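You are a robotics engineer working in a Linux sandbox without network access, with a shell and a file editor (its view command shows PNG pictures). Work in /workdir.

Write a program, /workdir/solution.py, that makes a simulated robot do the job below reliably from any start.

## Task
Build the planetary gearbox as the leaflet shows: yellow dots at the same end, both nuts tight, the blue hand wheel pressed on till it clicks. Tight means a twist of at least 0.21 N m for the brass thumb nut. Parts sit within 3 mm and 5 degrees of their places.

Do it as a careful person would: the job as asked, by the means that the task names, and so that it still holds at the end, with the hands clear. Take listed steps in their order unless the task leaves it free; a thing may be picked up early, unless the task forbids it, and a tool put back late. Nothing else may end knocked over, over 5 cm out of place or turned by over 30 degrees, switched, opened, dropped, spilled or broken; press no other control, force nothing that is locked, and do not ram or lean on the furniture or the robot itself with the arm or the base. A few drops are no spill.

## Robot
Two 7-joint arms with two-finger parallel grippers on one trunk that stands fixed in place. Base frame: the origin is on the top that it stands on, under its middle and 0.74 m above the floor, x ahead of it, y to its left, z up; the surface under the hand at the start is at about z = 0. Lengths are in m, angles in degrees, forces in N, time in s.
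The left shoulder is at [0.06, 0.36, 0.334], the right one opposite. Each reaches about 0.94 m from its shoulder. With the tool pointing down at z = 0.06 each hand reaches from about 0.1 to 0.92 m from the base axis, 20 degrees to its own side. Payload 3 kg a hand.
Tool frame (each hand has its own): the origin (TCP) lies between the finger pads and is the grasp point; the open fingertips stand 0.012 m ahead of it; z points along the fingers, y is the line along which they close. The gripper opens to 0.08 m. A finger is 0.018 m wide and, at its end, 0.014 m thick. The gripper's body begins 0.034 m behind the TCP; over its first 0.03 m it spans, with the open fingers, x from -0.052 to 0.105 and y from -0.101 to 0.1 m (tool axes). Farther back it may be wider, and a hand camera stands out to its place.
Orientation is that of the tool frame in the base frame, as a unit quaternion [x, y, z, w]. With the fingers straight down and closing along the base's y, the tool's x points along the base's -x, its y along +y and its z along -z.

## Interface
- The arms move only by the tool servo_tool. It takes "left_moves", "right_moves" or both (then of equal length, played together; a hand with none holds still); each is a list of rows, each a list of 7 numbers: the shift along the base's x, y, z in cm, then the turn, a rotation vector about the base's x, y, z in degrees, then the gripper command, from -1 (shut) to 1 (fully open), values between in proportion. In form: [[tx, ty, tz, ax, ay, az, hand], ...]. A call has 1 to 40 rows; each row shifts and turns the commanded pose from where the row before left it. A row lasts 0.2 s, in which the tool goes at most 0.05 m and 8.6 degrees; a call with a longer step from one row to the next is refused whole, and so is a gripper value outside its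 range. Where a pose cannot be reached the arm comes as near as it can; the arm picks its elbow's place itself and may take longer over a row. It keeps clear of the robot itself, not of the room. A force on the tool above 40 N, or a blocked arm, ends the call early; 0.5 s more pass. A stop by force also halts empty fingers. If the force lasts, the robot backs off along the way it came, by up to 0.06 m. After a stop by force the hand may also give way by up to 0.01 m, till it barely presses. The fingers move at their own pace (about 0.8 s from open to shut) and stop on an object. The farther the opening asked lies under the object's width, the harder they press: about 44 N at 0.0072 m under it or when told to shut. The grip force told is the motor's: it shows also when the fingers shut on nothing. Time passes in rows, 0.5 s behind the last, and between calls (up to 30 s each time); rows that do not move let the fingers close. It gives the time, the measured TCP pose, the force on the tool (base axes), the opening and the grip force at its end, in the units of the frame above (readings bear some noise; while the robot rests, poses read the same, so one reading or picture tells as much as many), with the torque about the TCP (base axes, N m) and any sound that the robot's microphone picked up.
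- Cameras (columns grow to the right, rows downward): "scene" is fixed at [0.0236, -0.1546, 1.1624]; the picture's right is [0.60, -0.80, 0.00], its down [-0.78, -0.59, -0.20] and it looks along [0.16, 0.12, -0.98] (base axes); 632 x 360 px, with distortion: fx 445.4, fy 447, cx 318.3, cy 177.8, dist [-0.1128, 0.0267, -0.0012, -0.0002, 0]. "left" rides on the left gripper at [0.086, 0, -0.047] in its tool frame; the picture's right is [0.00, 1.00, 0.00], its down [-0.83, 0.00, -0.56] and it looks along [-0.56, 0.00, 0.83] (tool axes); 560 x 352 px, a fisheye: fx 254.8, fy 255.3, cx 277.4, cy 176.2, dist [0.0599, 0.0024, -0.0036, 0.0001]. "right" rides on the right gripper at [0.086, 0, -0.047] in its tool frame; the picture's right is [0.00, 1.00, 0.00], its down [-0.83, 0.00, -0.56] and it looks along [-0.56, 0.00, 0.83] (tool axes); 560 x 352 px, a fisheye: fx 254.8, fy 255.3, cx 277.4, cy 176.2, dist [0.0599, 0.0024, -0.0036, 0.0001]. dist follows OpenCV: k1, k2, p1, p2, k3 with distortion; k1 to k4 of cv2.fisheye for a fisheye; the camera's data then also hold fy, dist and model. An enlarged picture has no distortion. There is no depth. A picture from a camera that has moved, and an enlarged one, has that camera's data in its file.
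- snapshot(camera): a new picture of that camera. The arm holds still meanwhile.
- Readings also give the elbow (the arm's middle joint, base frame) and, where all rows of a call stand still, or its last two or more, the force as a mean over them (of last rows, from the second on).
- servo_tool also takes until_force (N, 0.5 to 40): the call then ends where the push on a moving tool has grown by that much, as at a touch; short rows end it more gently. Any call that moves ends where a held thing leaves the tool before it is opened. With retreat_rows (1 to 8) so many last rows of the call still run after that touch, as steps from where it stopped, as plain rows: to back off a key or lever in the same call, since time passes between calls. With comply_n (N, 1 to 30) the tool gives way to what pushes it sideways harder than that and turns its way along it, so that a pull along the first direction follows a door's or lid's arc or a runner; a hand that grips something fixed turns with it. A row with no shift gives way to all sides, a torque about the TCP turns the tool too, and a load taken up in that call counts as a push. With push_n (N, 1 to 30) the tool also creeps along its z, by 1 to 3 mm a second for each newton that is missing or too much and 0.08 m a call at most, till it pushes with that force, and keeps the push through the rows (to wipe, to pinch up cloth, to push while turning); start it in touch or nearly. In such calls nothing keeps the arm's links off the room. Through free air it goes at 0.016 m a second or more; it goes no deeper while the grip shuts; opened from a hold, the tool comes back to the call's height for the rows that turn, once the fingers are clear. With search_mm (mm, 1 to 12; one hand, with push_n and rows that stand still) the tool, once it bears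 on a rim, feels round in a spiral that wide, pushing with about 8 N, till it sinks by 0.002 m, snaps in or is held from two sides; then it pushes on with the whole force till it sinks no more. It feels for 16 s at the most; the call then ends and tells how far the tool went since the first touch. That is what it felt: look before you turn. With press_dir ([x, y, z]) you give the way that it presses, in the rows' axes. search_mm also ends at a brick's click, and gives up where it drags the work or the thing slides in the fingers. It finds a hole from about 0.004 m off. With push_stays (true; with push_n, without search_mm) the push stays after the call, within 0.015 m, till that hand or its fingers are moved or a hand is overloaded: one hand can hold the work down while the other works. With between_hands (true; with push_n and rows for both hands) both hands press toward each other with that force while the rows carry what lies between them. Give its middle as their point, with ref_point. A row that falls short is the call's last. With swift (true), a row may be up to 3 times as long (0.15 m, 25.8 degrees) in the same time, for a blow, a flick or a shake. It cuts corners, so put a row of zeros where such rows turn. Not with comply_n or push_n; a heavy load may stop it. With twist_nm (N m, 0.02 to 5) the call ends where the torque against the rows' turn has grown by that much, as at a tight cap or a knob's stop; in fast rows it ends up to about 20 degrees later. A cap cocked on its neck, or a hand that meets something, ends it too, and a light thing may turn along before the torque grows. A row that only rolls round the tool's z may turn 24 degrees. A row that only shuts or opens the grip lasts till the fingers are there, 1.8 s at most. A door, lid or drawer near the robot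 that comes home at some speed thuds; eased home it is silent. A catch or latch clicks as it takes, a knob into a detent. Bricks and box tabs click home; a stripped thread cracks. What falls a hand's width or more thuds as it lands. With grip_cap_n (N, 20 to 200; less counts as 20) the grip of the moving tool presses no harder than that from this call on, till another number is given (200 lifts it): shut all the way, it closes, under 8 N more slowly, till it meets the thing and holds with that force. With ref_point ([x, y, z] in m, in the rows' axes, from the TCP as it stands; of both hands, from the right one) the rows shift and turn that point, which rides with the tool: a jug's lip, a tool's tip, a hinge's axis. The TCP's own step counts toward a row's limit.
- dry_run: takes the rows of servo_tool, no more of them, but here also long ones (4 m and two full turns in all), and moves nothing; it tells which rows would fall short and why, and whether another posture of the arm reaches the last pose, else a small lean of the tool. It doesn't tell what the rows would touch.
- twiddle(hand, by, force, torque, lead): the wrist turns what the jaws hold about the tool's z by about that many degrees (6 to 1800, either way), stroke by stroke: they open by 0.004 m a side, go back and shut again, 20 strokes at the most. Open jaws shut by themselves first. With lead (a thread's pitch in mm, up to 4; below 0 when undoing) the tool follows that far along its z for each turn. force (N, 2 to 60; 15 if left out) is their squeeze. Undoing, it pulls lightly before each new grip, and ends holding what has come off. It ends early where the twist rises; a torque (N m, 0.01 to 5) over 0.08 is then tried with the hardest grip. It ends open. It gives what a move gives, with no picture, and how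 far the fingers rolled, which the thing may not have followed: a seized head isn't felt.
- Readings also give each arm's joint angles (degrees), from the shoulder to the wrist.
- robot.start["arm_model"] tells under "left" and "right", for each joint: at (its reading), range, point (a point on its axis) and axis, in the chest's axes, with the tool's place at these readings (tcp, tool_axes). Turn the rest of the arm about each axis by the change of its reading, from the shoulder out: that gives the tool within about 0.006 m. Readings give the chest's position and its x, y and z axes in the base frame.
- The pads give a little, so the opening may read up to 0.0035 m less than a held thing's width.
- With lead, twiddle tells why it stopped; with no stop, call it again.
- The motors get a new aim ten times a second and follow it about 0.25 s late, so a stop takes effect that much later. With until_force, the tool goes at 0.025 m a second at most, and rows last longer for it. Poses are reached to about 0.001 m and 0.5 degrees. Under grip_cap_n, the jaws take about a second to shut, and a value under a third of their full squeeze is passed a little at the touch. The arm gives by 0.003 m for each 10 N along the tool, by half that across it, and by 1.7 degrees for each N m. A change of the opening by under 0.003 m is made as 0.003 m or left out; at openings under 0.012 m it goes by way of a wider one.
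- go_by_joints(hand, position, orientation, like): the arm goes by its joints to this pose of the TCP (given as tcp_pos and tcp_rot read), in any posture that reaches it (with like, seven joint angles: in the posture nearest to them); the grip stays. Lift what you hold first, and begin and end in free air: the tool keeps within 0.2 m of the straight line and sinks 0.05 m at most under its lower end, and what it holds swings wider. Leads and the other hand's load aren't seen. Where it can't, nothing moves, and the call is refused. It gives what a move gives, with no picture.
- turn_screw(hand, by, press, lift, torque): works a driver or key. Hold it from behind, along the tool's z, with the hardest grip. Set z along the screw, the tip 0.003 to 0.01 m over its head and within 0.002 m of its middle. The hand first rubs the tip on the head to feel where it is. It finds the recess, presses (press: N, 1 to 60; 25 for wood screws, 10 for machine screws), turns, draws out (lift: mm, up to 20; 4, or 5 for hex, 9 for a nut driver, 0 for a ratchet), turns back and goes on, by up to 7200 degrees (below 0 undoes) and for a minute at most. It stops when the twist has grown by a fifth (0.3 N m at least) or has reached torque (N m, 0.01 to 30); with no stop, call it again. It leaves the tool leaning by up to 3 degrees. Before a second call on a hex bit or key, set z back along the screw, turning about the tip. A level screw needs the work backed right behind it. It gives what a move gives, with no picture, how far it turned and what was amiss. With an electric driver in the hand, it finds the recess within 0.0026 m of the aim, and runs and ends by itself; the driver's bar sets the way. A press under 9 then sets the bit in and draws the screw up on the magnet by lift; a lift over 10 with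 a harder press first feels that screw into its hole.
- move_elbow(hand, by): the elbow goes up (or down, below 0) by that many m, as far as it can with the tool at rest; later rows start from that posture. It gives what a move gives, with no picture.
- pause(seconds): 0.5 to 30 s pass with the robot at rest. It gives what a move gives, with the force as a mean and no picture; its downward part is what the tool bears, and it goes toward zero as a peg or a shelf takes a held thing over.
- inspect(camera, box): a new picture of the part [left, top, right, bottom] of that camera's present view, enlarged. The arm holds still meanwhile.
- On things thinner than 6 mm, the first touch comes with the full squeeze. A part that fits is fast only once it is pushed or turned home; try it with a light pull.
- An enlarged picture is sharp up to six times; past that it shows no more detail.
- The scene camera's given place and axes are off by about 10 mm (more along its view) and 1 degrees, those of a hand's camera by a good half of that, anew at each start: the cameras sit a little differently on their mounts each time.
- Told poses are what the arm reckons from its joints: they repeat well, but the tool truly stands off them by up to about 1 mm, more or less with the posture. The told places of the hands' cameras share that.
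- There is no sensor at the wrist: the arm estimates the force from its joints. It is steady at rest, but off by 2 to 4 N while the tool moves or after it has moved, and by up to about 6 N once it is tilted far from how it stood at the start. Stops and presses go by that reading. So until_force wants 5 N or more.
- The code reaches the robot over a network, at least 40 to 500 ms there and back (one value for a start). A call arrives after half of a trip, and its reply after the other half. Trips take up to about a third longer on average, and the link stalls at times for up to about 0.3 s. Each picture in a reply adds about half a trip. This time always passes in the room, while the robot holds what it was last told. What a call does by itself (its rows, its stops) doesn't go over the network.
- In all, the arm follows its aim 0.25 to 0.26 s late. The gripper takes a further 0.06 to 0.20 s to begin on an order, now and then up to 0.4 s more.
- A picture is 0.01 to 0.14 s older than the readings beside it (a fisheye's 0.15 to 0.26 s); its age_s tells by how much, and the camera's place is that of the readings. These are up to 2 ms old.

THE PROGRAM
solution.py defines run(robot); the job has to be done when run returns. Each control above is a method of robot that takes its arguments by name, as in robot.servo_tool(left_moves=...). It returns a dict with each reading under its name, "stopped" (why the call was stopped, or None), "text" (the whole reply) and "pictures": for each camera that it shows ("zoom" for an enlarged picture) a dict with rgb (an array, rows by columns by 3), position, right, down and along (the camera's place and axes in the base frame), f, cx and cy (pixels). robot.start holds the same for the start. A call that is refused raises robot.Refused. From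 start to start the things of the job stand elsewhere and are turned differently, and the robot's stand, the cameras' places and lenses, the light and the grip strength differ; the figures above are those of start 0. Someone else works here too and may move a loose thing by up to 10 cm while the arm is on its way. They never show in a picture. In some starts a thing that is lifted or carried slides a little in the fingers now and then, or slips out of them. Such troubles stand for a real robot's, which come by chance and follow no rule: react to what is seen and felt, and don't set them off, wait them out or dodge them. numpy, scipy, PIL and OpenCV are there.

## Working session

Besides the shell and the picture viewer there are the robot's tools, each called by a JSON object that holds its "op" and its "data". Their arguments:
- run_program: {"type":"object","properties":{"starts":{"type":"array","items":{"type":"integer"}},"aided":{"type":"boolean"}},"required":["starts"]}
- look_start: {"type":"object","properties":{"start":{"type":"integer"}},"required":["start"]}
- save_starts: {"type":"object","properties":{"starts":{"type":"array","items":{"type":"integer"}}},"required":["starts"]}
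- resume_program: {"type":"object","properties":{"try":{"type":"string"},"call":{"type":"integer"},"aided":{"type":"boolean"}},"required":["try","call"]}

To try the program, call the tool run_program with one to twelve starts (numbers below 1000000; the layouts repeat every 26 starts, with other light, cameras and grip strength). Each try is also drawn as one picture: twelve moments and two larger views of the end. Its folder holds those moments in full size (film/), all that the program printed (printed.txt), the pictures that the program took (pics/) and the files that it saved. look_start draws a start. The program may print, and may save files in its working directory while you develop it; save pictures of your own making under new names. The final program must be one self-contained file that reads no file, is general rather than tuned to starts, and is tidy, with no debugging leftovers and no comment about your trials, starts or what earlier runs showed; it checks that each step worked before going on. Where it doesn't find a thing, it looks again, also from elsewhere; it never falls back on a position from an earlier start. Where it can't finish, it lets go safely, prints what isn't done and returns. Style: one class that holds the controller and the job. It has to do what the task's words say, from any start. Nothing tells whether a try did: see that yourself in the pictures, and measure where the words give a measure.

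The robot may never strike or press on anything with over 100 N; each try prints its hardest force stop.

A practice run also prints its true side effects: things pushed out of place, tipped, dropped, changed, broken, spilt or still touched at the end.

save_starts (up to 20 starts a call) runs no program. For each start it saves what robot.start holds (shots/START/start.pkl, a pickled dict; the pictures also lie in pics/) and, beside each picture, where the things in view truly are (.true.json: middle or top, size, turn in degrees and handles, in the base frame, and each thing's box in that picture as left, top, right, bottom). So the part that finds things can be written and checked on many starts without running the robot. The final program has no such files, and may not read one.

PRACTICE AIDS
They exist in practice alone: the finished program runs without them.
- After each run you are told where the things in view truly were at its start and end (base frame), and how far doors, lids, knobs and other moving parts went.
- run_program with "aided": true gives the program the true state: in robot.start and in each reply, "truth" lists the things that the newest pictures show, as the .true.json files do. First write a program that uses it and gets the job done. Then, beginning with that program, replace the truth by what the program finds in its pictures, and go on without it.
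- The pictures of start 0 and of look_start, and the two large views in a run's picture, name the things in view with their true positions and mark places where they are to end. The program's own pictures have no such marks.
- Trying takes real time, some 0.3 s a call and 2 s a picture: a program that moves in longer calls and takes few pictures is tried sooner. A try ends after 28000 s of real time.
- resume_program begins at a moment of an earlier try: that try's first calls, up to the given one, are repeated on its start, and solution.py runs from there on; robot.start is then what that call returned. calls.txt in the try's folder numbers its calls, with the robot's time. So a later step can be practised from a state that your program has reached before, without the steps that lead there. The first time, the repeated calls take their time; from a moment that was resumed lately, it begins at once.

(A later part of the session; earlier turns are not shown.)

```bash
cd /workdir; cat src/c_vision.py src/d_survey.py
```

```text
    # ------------------------------------------------------------ pictures

    @staticmethod
    def camera_axes(picture):
        return np.c_[picture['right'], picture['down'], picture['along']]

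    def pixels(self, hand, tool, points):
        """Where points lie in the whole (fisheye) picture of a hand's camera."""
        lens = self.arms[hand].lens
        seen = carry(inverse(tool @ self.arms[hand].mount), points)
        off = np.arctan2(length(seen[..., :2]), seen[..., 2])
        off = off * np.polyval([*lens['dist'][3::-1], 1], np.minimum(off, 1.4) ** 2)
        return off[..., None] * unit(seen[..., :2]) * [lens['f'], lens['fy']] + [lens['cx'], lens['cy']]

    def look(self, hand, centre, radius):
        """An enlarged picture of a ball of space."""
        arm, tool = self.arms[hand], self.tool(hand)
        size = np.array(arm.lens['rgb'].shape[1::-1])
        middle = self.pixels(hand, tool, np.array([centre]))[0]
        half = np.clip(arm.lens['f'] * np.arctan2(radius, length((tool @ arm.mount)[:3, 3] - centre)), 40, 150)
        middle = np.clip(middle, [half + 30, half], size - [half + 30, half])
        reply = self.robot.inspect(camera=hand, box=[int(v) for v in (*(middle - half), *(middle + half))])
        picture = reply['pictures']['zoom']
        tool = frame(self.tool(hand)[:3, 3], self.camera_axes(picture) @ CAMERA_TURN.T)
        return SimpleNamespace(hand=hand, tool=tool, rgb=picture['rgb'].astype(np.float32), f=picture['f'],
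                               centre=np.array([picture['cx'], picture['cy']]), opening=self.now[hand + '_width'],
                               joints={side: self.joints(side) for side in HANDS})

    def camera(self, view):
        return view.tool @ self.arms[view.hand].mount

    def project(self, view, points):
        seen = carry(inverse(self.camera(view)), points)
        return view.f * seen[..., :2] / np.maximum(seen[..., 2:], 0.01) + view.centre

    def on_level(self, view, pixel, z):
        """The point at height z that a pixel shows."""
        camera = self.camera(view)
        ray = camera[:3, :3] @ [*((pixel - view.centre) / view.f), 1]
        return camera[:3, 3] + ray * (z - camera[2, 3]) / min(ray[2], -0.05)

    def scale(self, view, point):
        """Pixels to the metre at a point."""
        return view.f / max(carry(inverse(self.camera(view)), point[None])[0, 2], 0.02)

    @staticmethod
    def sample(image, pixels, outside=0.0):
        pixels = pixels.astype(np.float32)
        return cv2.remap(image, pixels[..., 0], pixels[..., 1], cv2.INTER_LINEAR, borderValue=[outside] * 4)

    @staticmethod
    def slopes(image, blur):
        """Edge directions as doubled angles, of length one at a clear edge and zero on plain ground."""
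        smooth = cv2.GaussianBlur(image, (0, 0), blur)
        u, v = cv2.Sobel(smooth, -1, 1, 0), cv2.Sobel(smooth, -1, 0, 1)
        uu, vv, uv = (u * u).sum(2), (v * v).sum(2), (u * v).sum(2)
        floor = 8 * np.nanmedian((uu + vv)[::3, ::3]) + 20
        return np.nan_to_num(np.dstack([uu - vv, 2 * uv]) / (uu + vv + floor)[..., None])

    def from_above(self, view, z, corner, cell, cells):
        """The picture laid onto the level z, with x along its rows; NaN where it shows nothing."""
        grid = lattice(corner[0] + cell * np.arange(cells[0]), corner[1] + cell * np.arange(cells[1]), [z])
        middle = self.on_level(view, np.array(view.rgb.shape[1::-1]) / 2, z)
        smooth = cv2.GaussianBlur(view.rgb, (0, 0), max(0.4 * cell * self.scale(view, middle), 0.3))
        return self.sample(smooth, self.project(view, grid).reshape(*cells, 2), np.nan)

    # ------------------------------------------------------------ fitting shapes

    def visible_edges(self, view, kind, pose, blockers=()):
        """The edge samples of a part that this view can show."""
        edges, eye = PARTS[kind].edges, self.camera(view)[:3, 3]
        points = carry(pose, edges[:, :3])
        rays = eye - points
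        facing = (np.cross(edges[:, 3:6], [0, 0, 1]) @ pose[:3, :3].T * rays).sum(1)
        pixels = self.project(view, points)
        keep = ((edges[:, 6] * facing >= 0) & (pixels > 4).all(1)
                & (pixels < np.array(view.rgb.shape[1::-1]) - 5).all(1))
        tips = carry(view.tool, np.array([[0, s * (view.opening / 2 + y), z] for s in (-1, 1)
                                          for y, z in ((0.009, 0.003), (0.016, -0.015))]))
        fingers = np.c_[tips[:, :2], np.full(4, 0.0105), tips[:, 2] - 0.01, tips[:, 2] + 0.01]
        own = self.columns_of(kind, pose) + [0, 0, -0.0008, 0.0005, -0.0005]
        for x, y, radius, foot, top in np.concatenate([own[own[:, 4] > own[:, 3] + 0.012], fingers, *blockers]):
            enter, leave = [np.clip((z - points[:, 2]) / rays[:, 2], 0, 1) for z in (foot, top)]
            away = [x, y] - points[:, :2]
            nearest = np.clip((away * rays[:, :2]).sum(1) / (length(rays[:, :2]) ** 2 + 1e-12), enter, leave)
            keep &= (leave <= enter) | (length(away - nearest[:, None] * rays[:, :2]) > radius)
        return edges[keep]

    def outline(self, view, edges, pose):
        """Pixels and normals of edge samples."""
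        pixels = self.project(view, carry(pose, edges[:, :3]))
        along = unit(self.project(view, carry(pose, edges[:, :3] + 1e-4 * edges[:, 3:6])) - pixels)
        return pixels, along[:, ::-1] * [1, -1]

    def search(self, view, kind, guesses, reach, grain, blockers=()):
        """Slides each guess over the picture by up to reach, and gives the pose whose edges fit best."""
        middle = carry(guesses[0], PARTS[kind].edges[:, :3]).mean(0)
        scale = self.scale(view, middle)
        step = max(grain * scale, 1.0)
        slopes = self.slopes(view.rgb, step)
        shifts = lattice(*[step * np.arange(-int(reach * scale / step), int(reach * scale / step) + 1)] * 2)
        best, found = -1.0, guesses[0]
        for guess in guesses:
            edges = self.visible_edges(view, kind, guess, blockers)
            if len(edges) < 12:
                continue
            pixels, normals = self.outline(view, edges, guess)
            doubled = np.c_[normals[:, 0] ** 2 - normals[:, 1] ** 2, 2 * normals.prod(1)]
            scores = (self.sample(slopes, shifts[:, None] + pixels) * doubled).sum((1, 2)) / (len(edges) + 20)
            if scores.max() > best:
                middle = carry(guess, edges[:, :3]).mean(0)
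                target = self.on_level(view, self.project(view, middle[None])[0] + shifts[scores.argmax()], middle[2])
                best, found = scores.max(), shifted(guess, target - middle)
        return found

    def edge_offsets(self, view, pixels, normals, width):
        """How far along each normal the nearest clear edge lies, and how clear it is."""
        steps = np.arange(-width - 1.5, width + 1.6, 0.5)
        points = pixels[:, None] + steps[:, None] * normals[:, None]
        along = normals[:, None, ::-1] * [1, -1]
        profile = np.mean([self.sample(view.rgb, points + k * along) for k in (-3, -1.5, 0, 1.5, 3)], 0)
        slope, steps = length(profile[:, 3:] - profile[:, :-3]), (steps[3:] + steps[:-3]) / 2
        peaks = (slope[:, 1:-1] >= slope[:, :-2]) & (slope[:, 1:-1] > slope[:, 2:])
        best = (peaks * slope[:, 1:-1] * np.exp(-(steps[1:-1] / width) ** 2)).argmax(1)
        rows = np.arange(len(pixels))
        before, peak, after = (slope[rows, best + k] for k in range(3))
        offsets = steps[best + 1] + np.clip(0.25 * (before - after) / np.minimum(before - 2 * peak + after, -1e-6), -0.5, 0.5)
        noise = np.median(length(view.rgb[::4, 2::4][:, :-1] - view.rgb[::4, ::4][:, :-1])) * 0.45 + 0.5
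        return offsets, np.clip(peak / noise / 3 - 0.5, 0, 1) * peaks[rows, best]

    def refine(self, view, kind, pose, spread, prior=None, blockers=(), width=1.5 * MM):
        """Fits a pose to the picture's edges.

        spread tells how far (m and degrees, on the part's axes) it may lie from the prior.
        Gives the pose, the share of the edges that were found and the weight matrix of the fit.
        """
        prior = pose if prior is None else prior
        stiffness = np.diag(1 / np.r_[spread[:3], np.radians(spread[3:])] ** 2)
        fit = SimpleNamespace(kind=kind, pose=pose, support=0.0, weight=np.zeros((6, 6)))
        scale = self.scale(view, carry(pose, PARTS[kind].edges[:, :3]).mean(0))
        fine = max(1.5, 0.3 * MM * scale)
        for reach in np.geomspace(max(width * scale, fine), fine, 5):
            edges = self.visible_edges(view, kind, fit.pose, blockers)
            if len(edges) < 12:
                return fit
            pixels, normals = self.outline(view, edges, fit.pose)
            offsets, clear = self.edge_offsets(view, pixels, normals, reach)
            slopes = np.stack([((self.project(view, carry(nudged(fit.pose, step), edges[:, :3])) - pixels)
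                                * normals).sum(1) / 1e-5 for step in 1e-5 * np.eye(6)], 1)
            step, strayed = np.zeros(6), difference(prior, fit.pose)
            for _ in range(4):
                misses = (offsets - slopes @ step) / (reach / 2)
                weights = clear / (1 + misses ** 2) ** 2 / reach ** 2
                fit.weight = slopes.T @ (weights[:, None] * slopes)
                step = np.linalg.solve(fit.weight + stiffness, slopes.T @ (weights * offsets) - stiffness @ strayed)
            fit.pose = nudged(fit.pose, step)
            fit.support = np.mean(clear * (np.abs(misses) < 1.8))
        return fit

    # ------------------------------------------------------------ finding things

    def robot_in(self, view):
        """The pixels of a view that the robot itself may cover."""
        covered = np.zeros(view.rgb.shape[:2], np.uint8)
        own = np.c_[self.ball_centres(self.link_poses(view.hand, view.joints[view.hand]))[0], ARM_BALLS[:, 4]]
        balls = np.r_[self.robot_balls(view.hand, view.joints[self.other(view.hand)]), own[ARM_LINKS < 4]]
        shell = unit(lattice(*[(-1, -0.4, 0.4, 1)] * 3))
        fingers = np.r_[FINGER_POINTS + [0.004, 0, 0.004], FINGER_POINTS - [0.004, 0.004, 0], FINGER_POINTS + [0, 0.012, 0.004]]
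        clouds = [ball[:3] + (ball[3] + 0.006) * shell for ball in balls]
        clouds += [carry(view.tool, (fingers + [0, view.opening / 2, 0]) * [1, side, 1]) for side in (-1, 1)]
        for cloud in clouds:
            cloud = cloud[carry(inverse(self.camera(view)), cloud)[:, 2] > 0.03]
            if len(cloud):
                cv2.fillConvexPoly(covered, cv2.convexHull(self.project(view, cloud).astype(np.int32)), 1)
        return covered > 0

    def table_in(self, view):
        """The cells of the map that a view shows, and those of them that are bare table."""
        grey = np.log(cv2.GaussianBlur(view.rgb, (0, 0), 1.6).mean(2) + 10)
        red, _, blue = cv2.split(np.log(cv2.GaussianBlur(view.rgb, (0, 0), 2.5) + 6))
        plain = np.ones(grey.shape, bool)
        for channel, limit in ((grey, 0.007), (red - blue, 0.004)):
            slope = np.hypot(cv2.Sobel(channel, -1, 1, 0), cv2.Sobel(channel, -1, 0, 1)) / 8
            plain &= slope < limit + 2.5 * np.percentile(slope, 25)
        layers = np.dstack([~self.robot_in(view), ndimage.binary_erosion(plain), grey]).astype(np.float32)
        seen, plain, grey = cv2.split(self.sample(layers, self.project(view, MAP_POINTS)))
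        seen = (seen > 0.9) & (length(MAP_POINTS[..., :2] - self.camera(view)[:2, 3]) < 0.55)
        labels, count = ndimage.label(ndimage.binary_opening(seen & (plain > 0.9)))
        trusted = labels[(self.bare & (MAP_X < 0.46) | MAP_MIDDLE) & (labels > 0)]
        if not len(trusted):
            return seen, labels < 0
        shades = ndimage.mean(grey, labels, np.arange(count + 1))
        table = (np.bincount(trusted, minlength=count + 1) > 250) & (np.abs(shades - np.median(shades[trusted])) < 0.45)
        return seen, table[labels]

    def map_table(self, view):
        """Adds a view to the map, and sets the side wall where the bare table is last seen."""
        seen, bare = self.table_in(view)
        self.seen |= seen
        self.bare |= bare
        front = MAP_X[:, 0] < 0.5
        shown, open_ = self.seen[front].sum(0), ndimage.binary_erosion(self.bare[front], np.ones((1, 7))).sum(0)
        ends = (MAP_Y[0] < -0.5) & ((shown < 40) | (open_ < 0.25 * shown))
        self.wall_y = min(MAP_Y[0, ends].max(), -0.52)
        return bare

    def spot(self, view, bare, kinds=PARTS):
        """Everything in a view that looks like a part, with a score each."""
        if bare.sum() < 1000:
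            return []
        eye, level, cell = self.camera(view)[:3, 3], 0.018, 0.9 * MM
        table = MAP_POINTS[bare]
        corner = table[:, :2].min(0) - 0.02
        cells = ((table[:, :2].max(0) + 0.02 - corner) / cell).astype(int)
        slopes = self.slopes(self.from_above(view, level, corner, cell, cells), 0.9)
        white = np.median(self.sample(view.rgb, self.project(view, table[None, ::17]))[0], 0)
        found = []
        for kind in kinds:
            part = PARTS[kind]
            z, _, radii = part.mark
            gain = (eye[2] - level) / (eye[2] - z * MM)
            radii = np.array(radii) * MM * gain / cell
            u, v = np.meshgrid(*[np.arange(-int(radii.max()) - 2, int(radii.max()) + 3)] * 2)
            rings = np.clip(1 - np.abs(np.hypot(u, v) - radii[:, None, None]), 0, 1)
            rings = (rings / rings.sum((1, 2), keepdims=True)).mean(0) / (u * u + v * v + 1e-9)
            scores = (cv2.filter2D(slopes[..., 0], -1, rings * (u * u - v * v))
                      + cv2.filter2D(slopes[..., 1], -1, rings * 2 * u * v))
            for peak in np.argwhere((scores > 0.55) & (scores == cv2.dilate(scores, np.ones((15, 15))))):
                mark = eye + (np.r_[corner + peak * cell, level] - eye) / gain
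                if self.tint_misfit(view, kind, mark, white) > 1:
                    continue
                pose, score = upright(mark * [1, 1, 0]), scores[tuple(peak)]
                if part.radius > 0.04:
                    pose, score = self.fit_to_mark(view, kind, mark)
                if score > (0.78 if part.radius < 0.04 else 0.7 if part.mark[1][0] else 0.5) and self.bare_share(bare, pose, part.radius) > 0.35:
                    found.append(SimpleNamespace(kind=kind, pose=pose, score=score))
        return found

    def tint(self, view, centre, radius, white):
        """Redness, blueness and brightness of a level ring, against the table's colour."""
        ring = self.project(view, centre + radius * MM * heading(np.arange(0, 360, 15)))
        red, green, blue = (np.median(self.sample(view.rgb, ring[None])[0], 0) + 2) / (white + 2)
        total = red + green + blue
        return np.array([(red - green) / total, (blue - green) / total, np.log(total / 3)])

    def tint_misfit(self, view, kind, mark, white):
        """Under one where the colours round a mark are those of its part."""
        return max(np.max(np.abs(self.tint(view, mark, radius, white) - TINTS[name][0]) / TINTS[name][1])
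                   for radius, name in PARTS[kind].tints)

    def fit_to_mark(self, view, kind, mark):
        """The pose of a large part whose rim or yellow dot is known, and how well its edges fit."""
        z, offset, _ = PARTS[kind].mark
        yaws = np.arange(0, 360, 3.0 if offset[0] else 360.0)
        pose = self.search(view, kind, upright(mark - turn('z', yaws) @ [*offset, z] * MM, yaws), 2 * MM, 1.2 * MM)
        fit = self.refine(view, kind, pose, (0.01, 0.01, 0.01, 0.1, 0.1, 5), width=2.5 * MM)
        centre = self.on_level(view, self.project(view, carry(fit.pose, np.array([[0, 0, z * MM]])))[0], z * MM)
        shown = len(self.visible_edges(view, kind, fit.pose)) / len(PARTS[kind].edges)
        return upright(centre * [1, 1, 0], yaw_of(fit.pose)), (fit.support + 0.15) * min(1, shown / 0.5)

    def bare_share(self, bare, pose, radius):
        """On what share of its sides a thing has bare table next to it."""
        around = pose[:3, 3] + (radius + np.array([0.01, 0.02, 0.03]))[:, None, None] * heading(np.arange(0, 360, 10))
        return self.sample(bare.astype(np.float32), (around[..., 1::-1] - MAP_CORNER[::-1]) / MAP_CELL).max(0).mean()

    def overlap(self, a, b):
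        """Whether two parts would stand in each other."""
        first, second = self.columns_of(a.kind, a.pose), self.columns_of(b.kind, b.pose)
        return (cdist(first[:, :2], second[:, :2]) - first[:, 2:3] - second[:, 2]).min() < -0.004

    def take_stock(self, sightings):
        """Adds parts to the list of loose ones, the large and the clear ones first."""
        for part in sorted(sightings, key=lambda part: -part.score - (PARTS[part.kind].radius > 0.04)):
            others = self.loose + [SimpleNamespace(kind='base', pose=self.base)]
            if part.kind in self.missing() and not any(self.overlap(part, other) for other in others):
                self.loose.append(part)

    def forget(self, part):
        self.loose = [other for other in self.loose if other is not part]

    def missing(self):
        """The kinds of part of which some are neither built in nor seen on the table."""
        known = ['base'] + [part.kind for part in self.loose] + [kind for kind, _ in self.fitted]
        return [kind for kind, part in PARTS.items() if known.count(kind) < part.count]

    def explained(self, margin):
        """The cells of the map at or near a known part or the robot's feet."""
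        feet = [(*arm.shoulder[:2], 0.11, 0, 0) for arm in self.arms.values()] + [(0, 0, 0.09, 0, 0)]
        cells = np.zeros(MAP_SHAPE, np.uint8)
        for x, y, radius, _, _ in np.r_[self.columns(), feet]:
            row, column = np.round(([x, y] - MAP_CORNER) / MAP_CELL).astype(int).tolist()
            cv2.circle(cells, (column, row), int((radius + margin) / MAP_CELL), 1, -1)
        return cells > 0

    def map_clutter(self):
        """Distances to the other things on the bench: low ones in front, and leaflets that lean back."""
        taken = ndimage.binary_opening(~self.bare & ~self.explained(0.018) & (MAP_X > 0.12), iterations=3)
        labels = ndimage.label(taken)[0]
        taken = (taken & (np.bincount(labels.ravel()) > 1500)[labels])[::2, ::2]
        cell = 2 * MAP_CELL
        heights = np.minimum(0.065, 2.5 * cell * ndimage.distance_transform_edt(taken))
        for row in range(int(0.46 / cell), len(taken)):
            before = ndimage.maximum_filter1d(heights[row - 1], 1 if row % 3 else 3)
            heights[row] = taken[row] * np.minimum(before + 1.2 * cell, 0.3)
        self.clutter = ndimage.distance_transform_edt(heights[..., None] <= cell * np.arange(81) + 0.001, cell)

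    # ------------------------------------------------------------ looking round

    def viewpoints(self, hand, point, distance, leans):
        """Free tool poses from which the camera faces a point, the steepest first."""
        lean, yaw = lattice(leans, sorted(np.arange(-180, 180, 20), key=abs)).T
        poses = pointing_down([0, 0, 0], yaw, lean)
        poses = shifted(poses, point - carry(poses @ self.arms[hand].mount, np.array([[0, 0.1 * -distance, distance]]))[:, 0])
        return poses[np.minimum(*self.hand_gap(hand, poses, 0.08, self.columns())) > 0.03]

    def go_to_one(self, hand, poses, among):
        """Goes to whichever of the first few reachable poses suits the arm best."""
        options = []
        for pose in poses:
            found = self.posture(hand, [pose])
            if found and self.travel_gap(hand, found[1])[0] > 0.02:
                options.append((found[0] + 0.02 * len(options), found[1]))
            if len(options) >= among:
                break
        for _, joints in sorted(options, key=lambda option: option[0])[:3]:
            if self.travel(hand, joints):
                return not self.servo(hand, self.still(hand, 1))
        return False

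    def wide_view(self, hands, place, shuffled=False):
        """A view of the table round a place, by the first hand that gets there, or None."""
        point = np.array([*place[:2], 0.0])
        for hand, distance in [(hand, distance) for distance in (0.37, 0.28) for hand in hands]:
            self.park(self.other(hand))
            self.arms[hand].opening = 0.0 if self.arms[hand].load else 0.08
            poses = self.viewpoints(hand, point, distance, (34, 20, 6, -8))
            if self.go_to_one(hand, self.random.permutation(poses) if shuffled else poses, 3 if shuffled else 12):
                return self.look(hand, point, 0.61 * distance)
        return None

    @staticmethod
    def hands_for(place):
        return HANDS if place[1] > -0.05 else HANDS[::-1]

    def doubtful_places(self):
        """Places worth another look: things not made out, then table not seen, then anywhere."""
        inside = (MAP_Y > self.wall_y + 0.03) & (MAP_Y < 0.5) & (MAP_X > 0.04) & (MAP_X < self.wall_x - 0.04)
        unknown = ndimage.binary_opening(~self.bare & ~self.explained(0.018) & inside, iterations=3)
        labels, count = ndimage.label(unknown)
        sizes = np.bincount(labels.ravel())
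        places = [MAP_POINTS[labels == k].mean(0) for k in range(1, count + 1) if sizes[k] < 6000]
        unseen = ndimage.distance_transform_edt(unknown & ~self.seen)
        while unseen.max() > 6:
            places.append(MAP_POINTS[np.unravel_index(unseen.argmax(), MAP_SHAPE)])
            unseen[length(MAP_POINTS - places[-1]) < 0.15] = 0
        return places + list(self.random.permutation(lattice((0.2, 0.45), np.arange(self.wall_y + 0.15, 0.4, 0.2), [0])))

    def look_again(self, enough, first=()):
        """Takes further views of the table, and hands them out one by one, till there is enough."""
        visited = []
        while not enough() and len(visited) < 16:
            fresh = [place for place in [*first, *self.doubtful_places()]
                     if all(length(place - old) > 0.06 for old in visited)]
            if not fresh:
                return
            visited.append(fresh[0])
            view = self.wide_view(self.hands_for(fresh[0]), fresh[0], shuffled=len(visited) > 1)
            if view:
                yield view

    def look_over_table(self):
        """Takes wide views with both cameras, as they are told to sit."""
        for hand in HANDS:
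            for place in SURVEY[hand]:
                view = self.wide_view([hand], place) if place[1] > self.wall_y - 0.03 else None
                if view:
                    self.views.append(view)
                    self.map_table(view)

    def find_base(self, near=()):
        """Finds the base in the wide views or, when it has been moved, in new ones near its old place."""
        sightings = [base for view in ([] if near else self.views)
                     for base in self.spot(view, self.table_in(view)[1], ['base'])]
        for view in self.look_again(lambda: sightings, near):
            self.views.append(view)
            sightings += self.spot(view, self.map_table(view), ['base'])
        if not sightings:
            raise Stuck('the base was not found')
        self.base = max(sightings, key=lambda base: base.score).pose
        self.note('base found', self.base[:3, 3] * 1000, yaw_of(self.base))

    def find_parts(self):
        """Reads the views again with the measured cameras, and looks further for what they lack."""
        self.seen[:], self.bare[:] = False, False
        self.take_stock([part for view in self.views for part in self.spot(view, self.map_table(view))])
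        for view in self.look_again(lambda: not self.missing()):
            self.take_stock(self.spot(view, self.map_table(view), self.missing()))
        self.map_clutter()

    def shots_of_base(self, hand):
        """The base's pose in a camera's axes, seen from unlike tool poses."""
        centre = self.base[:3, 3] + [0, 0, 0.02]
        self.park(self.other(hand))
        poses, shots = self.viewpoints(hand, centre, 0.25, (0, 28, -14)), []
        for attempt in range(8):
            if len(shots) == 5 or not len(poses):
                break
            novelty = np.min([np.full(len(poses), 9.0)] + [length((poses - shot.tool)[:, :3, :3].reshape(-1, 9))
                                                           for shot in shots], 0)
            poses = poses[np.argsort(-novelty, kind='stable')]
            if not self.go_to_one(hand, poses, 3):
                break
            view = self.look(hand, centre, 0.125)
            poses = poses[length((poses - view.tool)[:, :3, :3].reshape(-1, 9)) > 0.1]
            pose = self.search(view, 'base', self.base @ upright([0, 0, 0], np.arange(-6, 7, 1.5)), 0.035, 1.5 * MM)
            for width in (6 * MM, 2 * MM):
                fit = self.refine(view, 'base', pose, (0.02, 0.02, 0.02, 3, 3, 5), width=width)
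                pose = fit.pose
            if fit.support > 0.55:
                spread = inverse(fit.weight + np.eye(6)) + np.diag([0.0004] * 3 + [0.002] * 3) ** 2
                shots.append(SimpleNamespace(tool=view.tool, base=inverse(self.camera(view)) @ pose,
                                             weight=np.linalg.cholesky(inverse(spread)).T))
        return shots

    def calibrate(self, hand):
        """Measures how a camera sits on its hand, from views of the base."""
        arm = self.arms[hand]

        def misses(x, shots):
            mount, base = nudged(arm.told_mount, x[:6]), nudged(self.base, x[6:])
            return np.concatenate([x / [0.01, 0.01, 0.01, 0.02, 0.02, 0.02, 0.05, 0.05, 0.0001, 0.001, 0.001, 0.2]]
                                  + [shot.weight @ difference(shot.tool @ mount @ shot.base, base) for shot in shots])

        for attempt in range(3):
            shots = self.shots_of_base(hand)
            fit = least_squares(misses, np.zeros(12), x_scale=0.001, loss='soft_l1', f_scale=2, args=[shots])
            self.note('calib', hand, len(shots), (fit.x * 1000).round(1), np.abs(fit.fun).max().round(1))
            if len(shots) >= (4 if attempt == 0 else 3) and np.abs(fit.fun).max() < 6:
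                arm.mount, self.base = nudged(arm.told_mount, fit.x[:6]), on_table(nudged(self.base, fit.x[6:]))
                return
            self.find_base([self.base[:3, 3]])
        raise Stuck(f'the {hand} camera could not be measured')
```

```bash
cd /workdir; cat src/e_plan.py; sed -n 1,215p src/f_handle.py
```

```text
    # ------------------------------------------------------------ choosing grips

    @staticmethod
    def is_round(kind):
        return not PARTS[kind].mark[1][0]

    def grips(self, kind, lean):
        """Tool poses on a part's own axes; a leaning tool keeps its fingertips as high, and over the part's middle."""
        slant, yaws = np.radians(lean), np.arange(0, 360, 10.0)
        height = PARTS[kind].grip[1] + 12 * (np.cos(slant) - 1) + 9 * abs(np.sin(slant))
        ahead = max(15 * np.sin(slant) - 10 * np.cos(slant), 0.0)
        yaws = yaws if self.is_round(kind) else yaws[np.abs(np.sin(np.radians(yaws))) < 0.55]
        return pointing_down((ahead * heading(yaws) + [0, 0, height]) * MM, yaws, lean)

    @staticmethod
    def wide_opening(kind):
        return min(0.08, (PARTS[kind].grip[0] + 16) * MM)

    @staticmethod
    def slack_opening(kind):
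        return (PARTS[kind].grip[0] + 6) * MM

    def stations(self, hand, tools, opening, columns, rise, slide=0.0):
        """Of some tool poses, those that the arm can go down to from above, or to within slide."""
        stop, (parts, room) = np.zeros(len(tools)), self.hand_gap(hand, tools, opening, columns, PARKED)
        for height in np.arange(2 * MM, slide + MM, 2 * MM):
            blocked = parts < 2 * MM
            if blocked.any():
                stop[blocked] = height
                parts[blocked] = self.hand_gap(hand, raised(tools[blocked], height), opening, columns, PARKED)[0]
        room = np.minimum(room, self.hand_gap(hand, raised(tools, rise), opening, columns, PARKED)[1])
        found = {}
        for k in np.flatnonzero((parts > 1.2 * MM) & (room > 3 * MM)):
            best = self.posture(hand, [raised(tools[k], rise), raised(tools[k], stop[k])], PARKED)
            if best:
                tight = 2 * max(0, 1 - parts[k] / 0.012) ** 2 + 3 * max(0, 1 - room[k] / 0.025) ** 2
                found[k] = SimpleNamespace(cost=best[0] + tight + stop[k] / 0.02, joints=best[1], tool=tools[k], stop=stop[k])
        return found

    def table_stations(self, hand, part, grips):
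        return self.stations(hand, part.pose @ grips, self.wide_opening(part.kind), self.columns(without=part), OVER_TABLE)

    def seat_stations(self, hand, step, grips):
        return self.stations(hand, self.base @ step.seat @ grips, self.slack_opening(step.kind), self.columns(),
                             OVER_POSTS - step.seat[2, 3], step.slide)

    def screwing_station(self, step):
        """The hand and the station with most room to turn a nut, upright wherever that can be."""
        for lean in LEANS:
            grips, options = self.grips(step.kind, lean), []
            for hand in HANDS:
                found = self.seat_stations(hand, step, grips)
                for k, station in found.items():
                    room = sum(np.cumprod([(k + way * n) % len(grips) in found for n in range(1, 12)]).sum() for way in (1, -1))
                    station.hand, station.grip, station.room = hand, grips[k], room
                    options += [(station.cost + 60 / room, station)] if room >= 2 else []
            if options:
                return min(options, key=lambda option: option[0])[1]
        raise Stuck('no hand has room to turn a nut')

    def plan(self, parts, step, seats):
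        """The best way to take up one of some parts: for its seat, or to set it down in a better place first.

        seats keeps the stations at the seat for each hand and lean.
        """
        options = []
        for lean in LEANS:
            grips = self.grips(step.kind, lean)
            for part, hand in [(part, hand) for part in parts for hand in self.hands_for(part.pose[:3, 3])]:
                picks = self.table_stations(hand, part, grips)
                if picks and (hand, lean) not in seats:
                    seats[hand, lean] = self.seat_stations(hand, step, grips)
                for k, pick in picks.items():
                    onward = min([put.cost + length(pick.joints - put.joints) / 400 + (lean / 15) ** 2
                                  for n, put in seats[hand, lean].items() if n == k or self.is_round(step.kind)] + [DETOUR])
                    options.append(SimpleNamespace(cost=pick.cost + onward + abs(lean) / 30, part=part, hand=hand,
                                                   grip=grips[k], joints=pick.joints, detour=onward == DETOUR))
                if min([option.cost for option in options] + [np.inf]) < 4 + abs(lean) / 10:
                    return min(options, key=lambda option: option.cost)
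        return min(options, key=lambda option: option.cost, default=None)

    def holds(self, load):
        """The tool poses on the axes of a held part, for each way that the part may be turned."""
        return upright([0, 0, 0], np.arange(0, 360, 10.0 if self.is_round(load.kind) else 360.0)) @ inverse(load.pose)

    def resting_place(self, hand, step):
        """A station over free table for the held part, from where it can be taken to its seat, or None."""
        load, seats, options = self.arms[hand].load, {}, []
        size = PARTS[load.kind].radius
        places = lattice(np.arange(0.16, 0.45, 0.03), np.arange(-0.6, 0.3, 0.03), [0.02])
        free = np.minimum(self.column_gap(places[:, None] * [1, 1, 0], 0, self.columns()) - size,
                          self.robot_gap(hand, places[:, None], 0, PARKED) - size)
        unknown = ndimage.binary_opening(~self.bare & ~self.explained(0.018), iterations=3)
        open_table = MAP_CELL * ndimage.distance_transform_edt(~unknown)
        free = np.minimum(free, open_table[tuple(((places[:, :2] - MAP_CORNER) / MAP_CELL).astype(int).T)] - size)
        handy = length(places[:, :2] - [0.36, -0.1]) - 8 * np.minimum(free, 0.04)
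        handy[free < 0.012] = np.inf
        for attempt in range(14):
            if np.isinf(handy.min()) or min([cost for cost, _ in options] + [np.inf]) < 7:
                break
            place = places[handy.argmin()] * [1, 1, 0]
            handy[length(places - place) < 0.05] += 0.3
            for yaw in (0,) if self.is_round(load.kind) else (0, 90, 180, 270):
                part = SimpleNamespace(kind=load.kind, pose=upright(place, yaw))
                downs = self.table_stations(hand, part, self.holds(load))
                onward = self.plan([part], step, seats) if downs else None
                if onward and not onward.detour:
                    down = min(downs.values(), key=lambda station: station.cost)
                    down.part = part
                    options.append((down.cost + onward.cost, down))
        return min(options, key=lambda option: option[0], default=(0, None))[1]

    # ------------------------------------------------------------ taking and setting down

    def set_opening(self, hand, opening):
        self.arms[hand].opening = opening
        self.servo(hand, self.still(hand, 1))

    def grips_part(self, hand, kind):
        return -3.6 * MM < self.now[hand + '_width'] - PARTS[kind].grip[0] * MM < 1 * MM

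    def rise(self, hand, height):
        """Takes the tool straight up to a height."""
        arm = self.arms[hand]
        return self.move(hand, raised(arm.aim, max(height - arm.aim[2, 3], 0.0)), 0.1, rest=1)

    def push(self, hand, force, seconds, rows=(), **options):
        """Pushes straight down, giving way sideways."""
        rows = list(rows) or self.still(hand, int(np.clip(seconds / 0.2, 2, 35)))
        if not self.servo(hand, rows, push_n=force, press_dir=[0, 0, -1], **(options or {'comply_n': 5})):
            self.arms[hand].aim = raised(self.tool(hand), -GIVE * max(self.now[hand + '_force'][2], 0.0))

    def let_go(self, hand, opening, height):
        """Eases any push, opens the fingers and takes them straight up to a height."""
        arm, tool = self.arms[hand], self.tool(hand)
        eased = raised(arm.aim, max(tool[2, 3] - arm.aim[2, 3], 0.0))
        rows = self.rows(hand, eased) + self.still(hand, 1)
        arm.load, arm.opening = None, opening
        self.servo(hand, rows + self.still(hand, 2))
        self.rise(hand, height)
        arm.aim = self.tool(hand)

    def look_closely(self, hand, part):
        """Measures a loose part from the hand over it, and tells whether it is there."""
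        size = PARTS[part.kind]
        view = self.look(hand, part.pose[:3, 3] + [0, 0, size.height / 2], size.radius + 0.025)
        yaws = np.zeros(1) if self.is_round(part.kind) else np.arange(-8, 9, 2.0)
        blockers = [self.columns(without=part)]
        pose = self.search(view, part.kind, part.pose @ upright([0, 0, 0], yaws), 0.015, 0.6 * MM, blockers)
        fit = self.refine(view, part.kind, pose, (0.005, 0.005, 0.0003, 0.2, 0.2, 4 if len(yaws) > 1 else 0.01), blockers=blockers)
        self.note('close', part.kind, (fit.pose - part.pose)[:3, 3] * 1000, fit.support)
        if fit.support > 0.4:
            part.pose = on_table(fit.pose)
        return fit.support > 0.4

    def pick(self, plan):
        """Takes a part up from the table, if it is there and the hand gets at it."""
        hand, part, arm = plan.hand, plan.part, self.arms[plan.hand]
        opening = self.wide_opening(part.kind)
        self.park(self.other(hand))
        if not self.travel(hand, plan.joints):
            return
        self.set_opening(hand, opening)
        if not self.look_closely(hand, part):
            self.forget(part)
            self.last_seen = [part.pose[:3, 3]]
            return
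        tool = part.pose @ plan.grip
        if min(self.hand_gap(hand, tool[None], opening, self.columns(without=part))) < 0.5 * MM or not self.can_reach(hand, tool):
            return
        stopped = self.move(hand, raised(tool, 0.03), 0.1) or self.move(hand, tool, 0.025, until_force=9)
        self.note('at grip', (self.tool(hand) - tool)[:3, 3] * 1000, stopped)
        if length((self.tool(hand) - tool)[:3, 3]) > 2 * MM:
            self.refused.append((hand, plan.joints))
            self.rise(hand, tool[2, 3] + OVER_TABLE)
            return
        self.set_opening(hand, 0.0)
        self.note('gripped', self.now[hand + '_width'] * 1000, self.now[hand + '_grasp_force'], self.now[hand + '_force'])
        if not self.grips_part(hand, part.kind):
            self.let_go(hand, opening, tool[2, 3] + OVER_TABLE)
            return
        held = inverse(self.tool(hand)) @ part.pose
        held[1, 3] = 0
        arm.load = SimpleNamespace(kind=part.kind, pose=held, detour=plan.detour, slid=False,
                                   source=SimpleNamespace(joints=plan.joints, tool=tool, part=part))
        self.forget(part)
        self.rise(hand, tool[2, 3] + OVER_TABLE)

    def still_holds(self, hand):
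        """Whether the part is still in the fingers; if not, the hand opens."""
        arm = self.arms[hand]
        if self.grips_part(hand, arm.load.kind):
            return True
        self.note('LOST', self.now[hand + '_width'])
        self.last_seen = list(np.linspace(self.tool(hand)[:3, 3] * [1, 1, 0], arm.load.source.part.pose[:3, 3], 3))
        self.let_go(hand, self.wide_opening(arm.load.kind), 0.14)
        return False

    def measure_load(self, hand):
        """Measures how the part sits in the fingers, and tells whether it is still where it was gripped."""
        load = self.arms[hand].load
        held, size = self.tool(hand) @ load.pose, PARTS[load.kind]
        view = self.look(hand, held[:3, 3] + [0, 0, size.height / 2], size.radius + 0.012)
        yaws = np.zeros(1) if self.is_round(load.kind) else np.arange(-12, 13.0)
        fits = []
        for drop in (0, 3 * MM, 6 * MM):
            guess = raised(held, -drop)
            pose = self.search(view, load.kind, guess @ upright([0, 0, 0], yaws), 0.004, 0.4 * MM)
            spread = (0.002, 0.002, 0.001 if drop else 0.0005, 1, 1, 5 if len(yaws) > 1 else 0.01)
            fits.append(self.refine(view, load.kind, pose, spread, prior=guess))
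            self.note('in hand', drop * 1000, difference(held, fits[-1].pose) * [1000, 1000, 1000, 57, 57, 57], fits[-1].support)
            firm = fits[0].support > 0.55 and length((fits[0].pose - held)[:3, 3]) < 2 * MM
            if firm:
                break
        load.pose = inverse(view.tool) @ max(fits, key=lambda fit: fit.support).pose
        return firm

    def set_down(self, hand, down):
        """Sets the held part on the table at a station."""
        load = self.arms[hand].load
        if not self.travel(hand, down.joints) or not self.still_holds(hand):
            return
        if not self.can_reach(hand, down.tool):
            return
        self.move(hand, raised(down.tool, 0.025), 0.1)
        self.move(hand, raised(down.tool, -0.003), 0.01, until_force=6)
        if self.still_holds(hand):
            self.loose.append(down.part)
            self.let_go(hand, self.wide_opening(load.kind), down.tool[2, 3] + OVER_TABLE)

    # ------------------------------------------------------------ building

    def measure_base(self, hand):
        """Measures the base from the hand over it, and tells whether it is where it was."""
        load = self.arms[hand].load
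        view = self.look(hand, self.base[:3, 3] + [0, 0, 0.012], 0.13)
        blockers = [self.columns_of(kind, self.base @ seat) for kind, seat in self.fitted]
        if load:
            blockers.append(self.columns_of(load.kind, view.tool @ load.pose))
        fit = self.refine(view, 'base', self.base, (0.002, 0.002, 0.0005, 0.15, 0.15, 1), blockers=blockers, width=2.5 * MM)
        if fit.support < 0.75:
            pose = self.search(view, 'base', self.base @ upright([0, 0, 0], np.arange(-6, 7.0)), 0.015, 1 * MM, blockers)
            moved = self.refine(view, 'base', pose, (0.003, 0.003, 0.0005, 0.15, 0.15, 2), blockers=blockers, width=2 * MM)
            fit = moved if moved.support > fit.support + 0.1 else fit
        self.note('base', difference(self.base, fit.pose) * [1000, 1000, 1000, 57, 57, 57], fit.support)
        if fit.support > 0.5:
            self.base = on_table(fit.pose)
        return fit.support > 0.5

    def line_up(self, hand, step):
        """Brings the held part just over its place; gives its station there, or None."""
        load = self.arms[hand].load
        if load.slid:
            load.slid = False
            return self.set_down(hand, load.source)
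        stations = {} if load.detour else self.seat_stations(hand, step, self.holds(load))
        if not stations:
            down = self.resting_place(hand, step)
            if down is None:
                raise Stuck(f'there is no way to take the {load.kind} to its place')
            self.set_down(hand, down)
            return None
        station = min(stations.values(), key=lambda station: station.cost)
        self.note('station', station.cost, station.stop * 1000, station.joints.round())
        load.pose = inverse(station.tool) @ self.base @ step.seat
        if not self.travel(hand, station.joints) or self.servo(hand, self.still(hand, 1)) or not self.still_holds(hand):
            return None
        before = self.base
        if not self.measure_load(hand) and self.regrips < 3:
            self.regrips += 1
            load.pose, load.slid = inverse(load.source.tool) @ load.source.part.pose, True
            return None
        if not self.measure_base(hand):
            self.find_base([self.base[:3, 3]])
            return None
        station.tool = self.base @ step.seat @ inverse(load.pose)
        if apart(before, self.base) > 3 * MM or not self.can_reach(hand, raised(station.tool, station.stop)):
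            return None
        self.move(hand, raised(station.tool, step.entry + 0.004), 0.08, rest=2)
        return station

    def height_over(self, hand, station):
        return (self.tool(hand) - station.tool)[2, 3]

    def report(self, hand, station, name):
        self.note(name, np.r_[(self.tool(hand) - station.tool)[:3, 3] * 1000, difference(station.tool, self.tool(hand))[3:] * 57.3],
                  self.now[hand + '_force'], self.now[hand + '_wrist_torque'], self.now[hand + '_width'] * 1000)

    def sink(self, hand, step, station, end):
        """Pushes a part down till it is under a height over its seat, or sinks no more."""
        before = np.inf
        while end < self.height_over(hand, station) < before - 1.5 * MM and self.grips_part(hand, step.kind):
            before = self.height_over(hand, station)
            if station.stop and before < step.entry - 4 * MM:
                self.move(hand, raised(self.tool(hand), station.stop - before), 0.015, until_force=15, comply_n=5)
                self.arms[hand].aim = self.tool(hand)
            else:
                self.push(hand, 6, 1.2 if station.stop else (before - end) / 0.01 + 1.0)
            self.report(hand, station, 'down')

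    def lower(self, hand, step, station):
        """Lets a part down over its pin or posts, and tells whether it went as far as it goes freely.

        Where teeth meet teeth, the part is lifted off them and turned by a share of a tooth.
        """
        end = station.stop + FREE_END.get(step.kind, 1.3 * MM)
        shares = [0.35, -0.35, 0.18, -0.18, 0.5, -0.5, 0]
        for attempt in range(6):
            self.sink(hand, step, station, end)
            height = self.height_over(hand, station)
            if height <= end or not self.grips_part(hand, step.kind):
                return self.grips_part(hand, step.kind)
            if height < step.entry - 4 * MM:
                poses = swung(frame(self.tool(hand)[:3, 3], station.tool[:3, :3]), np.array(shares) * TOOTH.get(step.kind, 0))
                free = np.minimum(*self.hand_gap(hand, poses, PARTS[step.kind].grip[0] * MM, self.columns())) > 1 * MM
                k = np.argmax(free) if free.any() else -1
                self.move(hand, raised(self.tool(hand), 3 * MM), rest=1)
                self.move(hand, raised(poses[k], 3 * MM), rest=1)
                shares.append(shares.pop(k))
                self.note('turned', shares[-1])
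            elif attempt == 0:
                self.push(hand, 8, 1, search_mm=3)
                self.report(hand, station, 'searched')
            else:
                break
        return False
```

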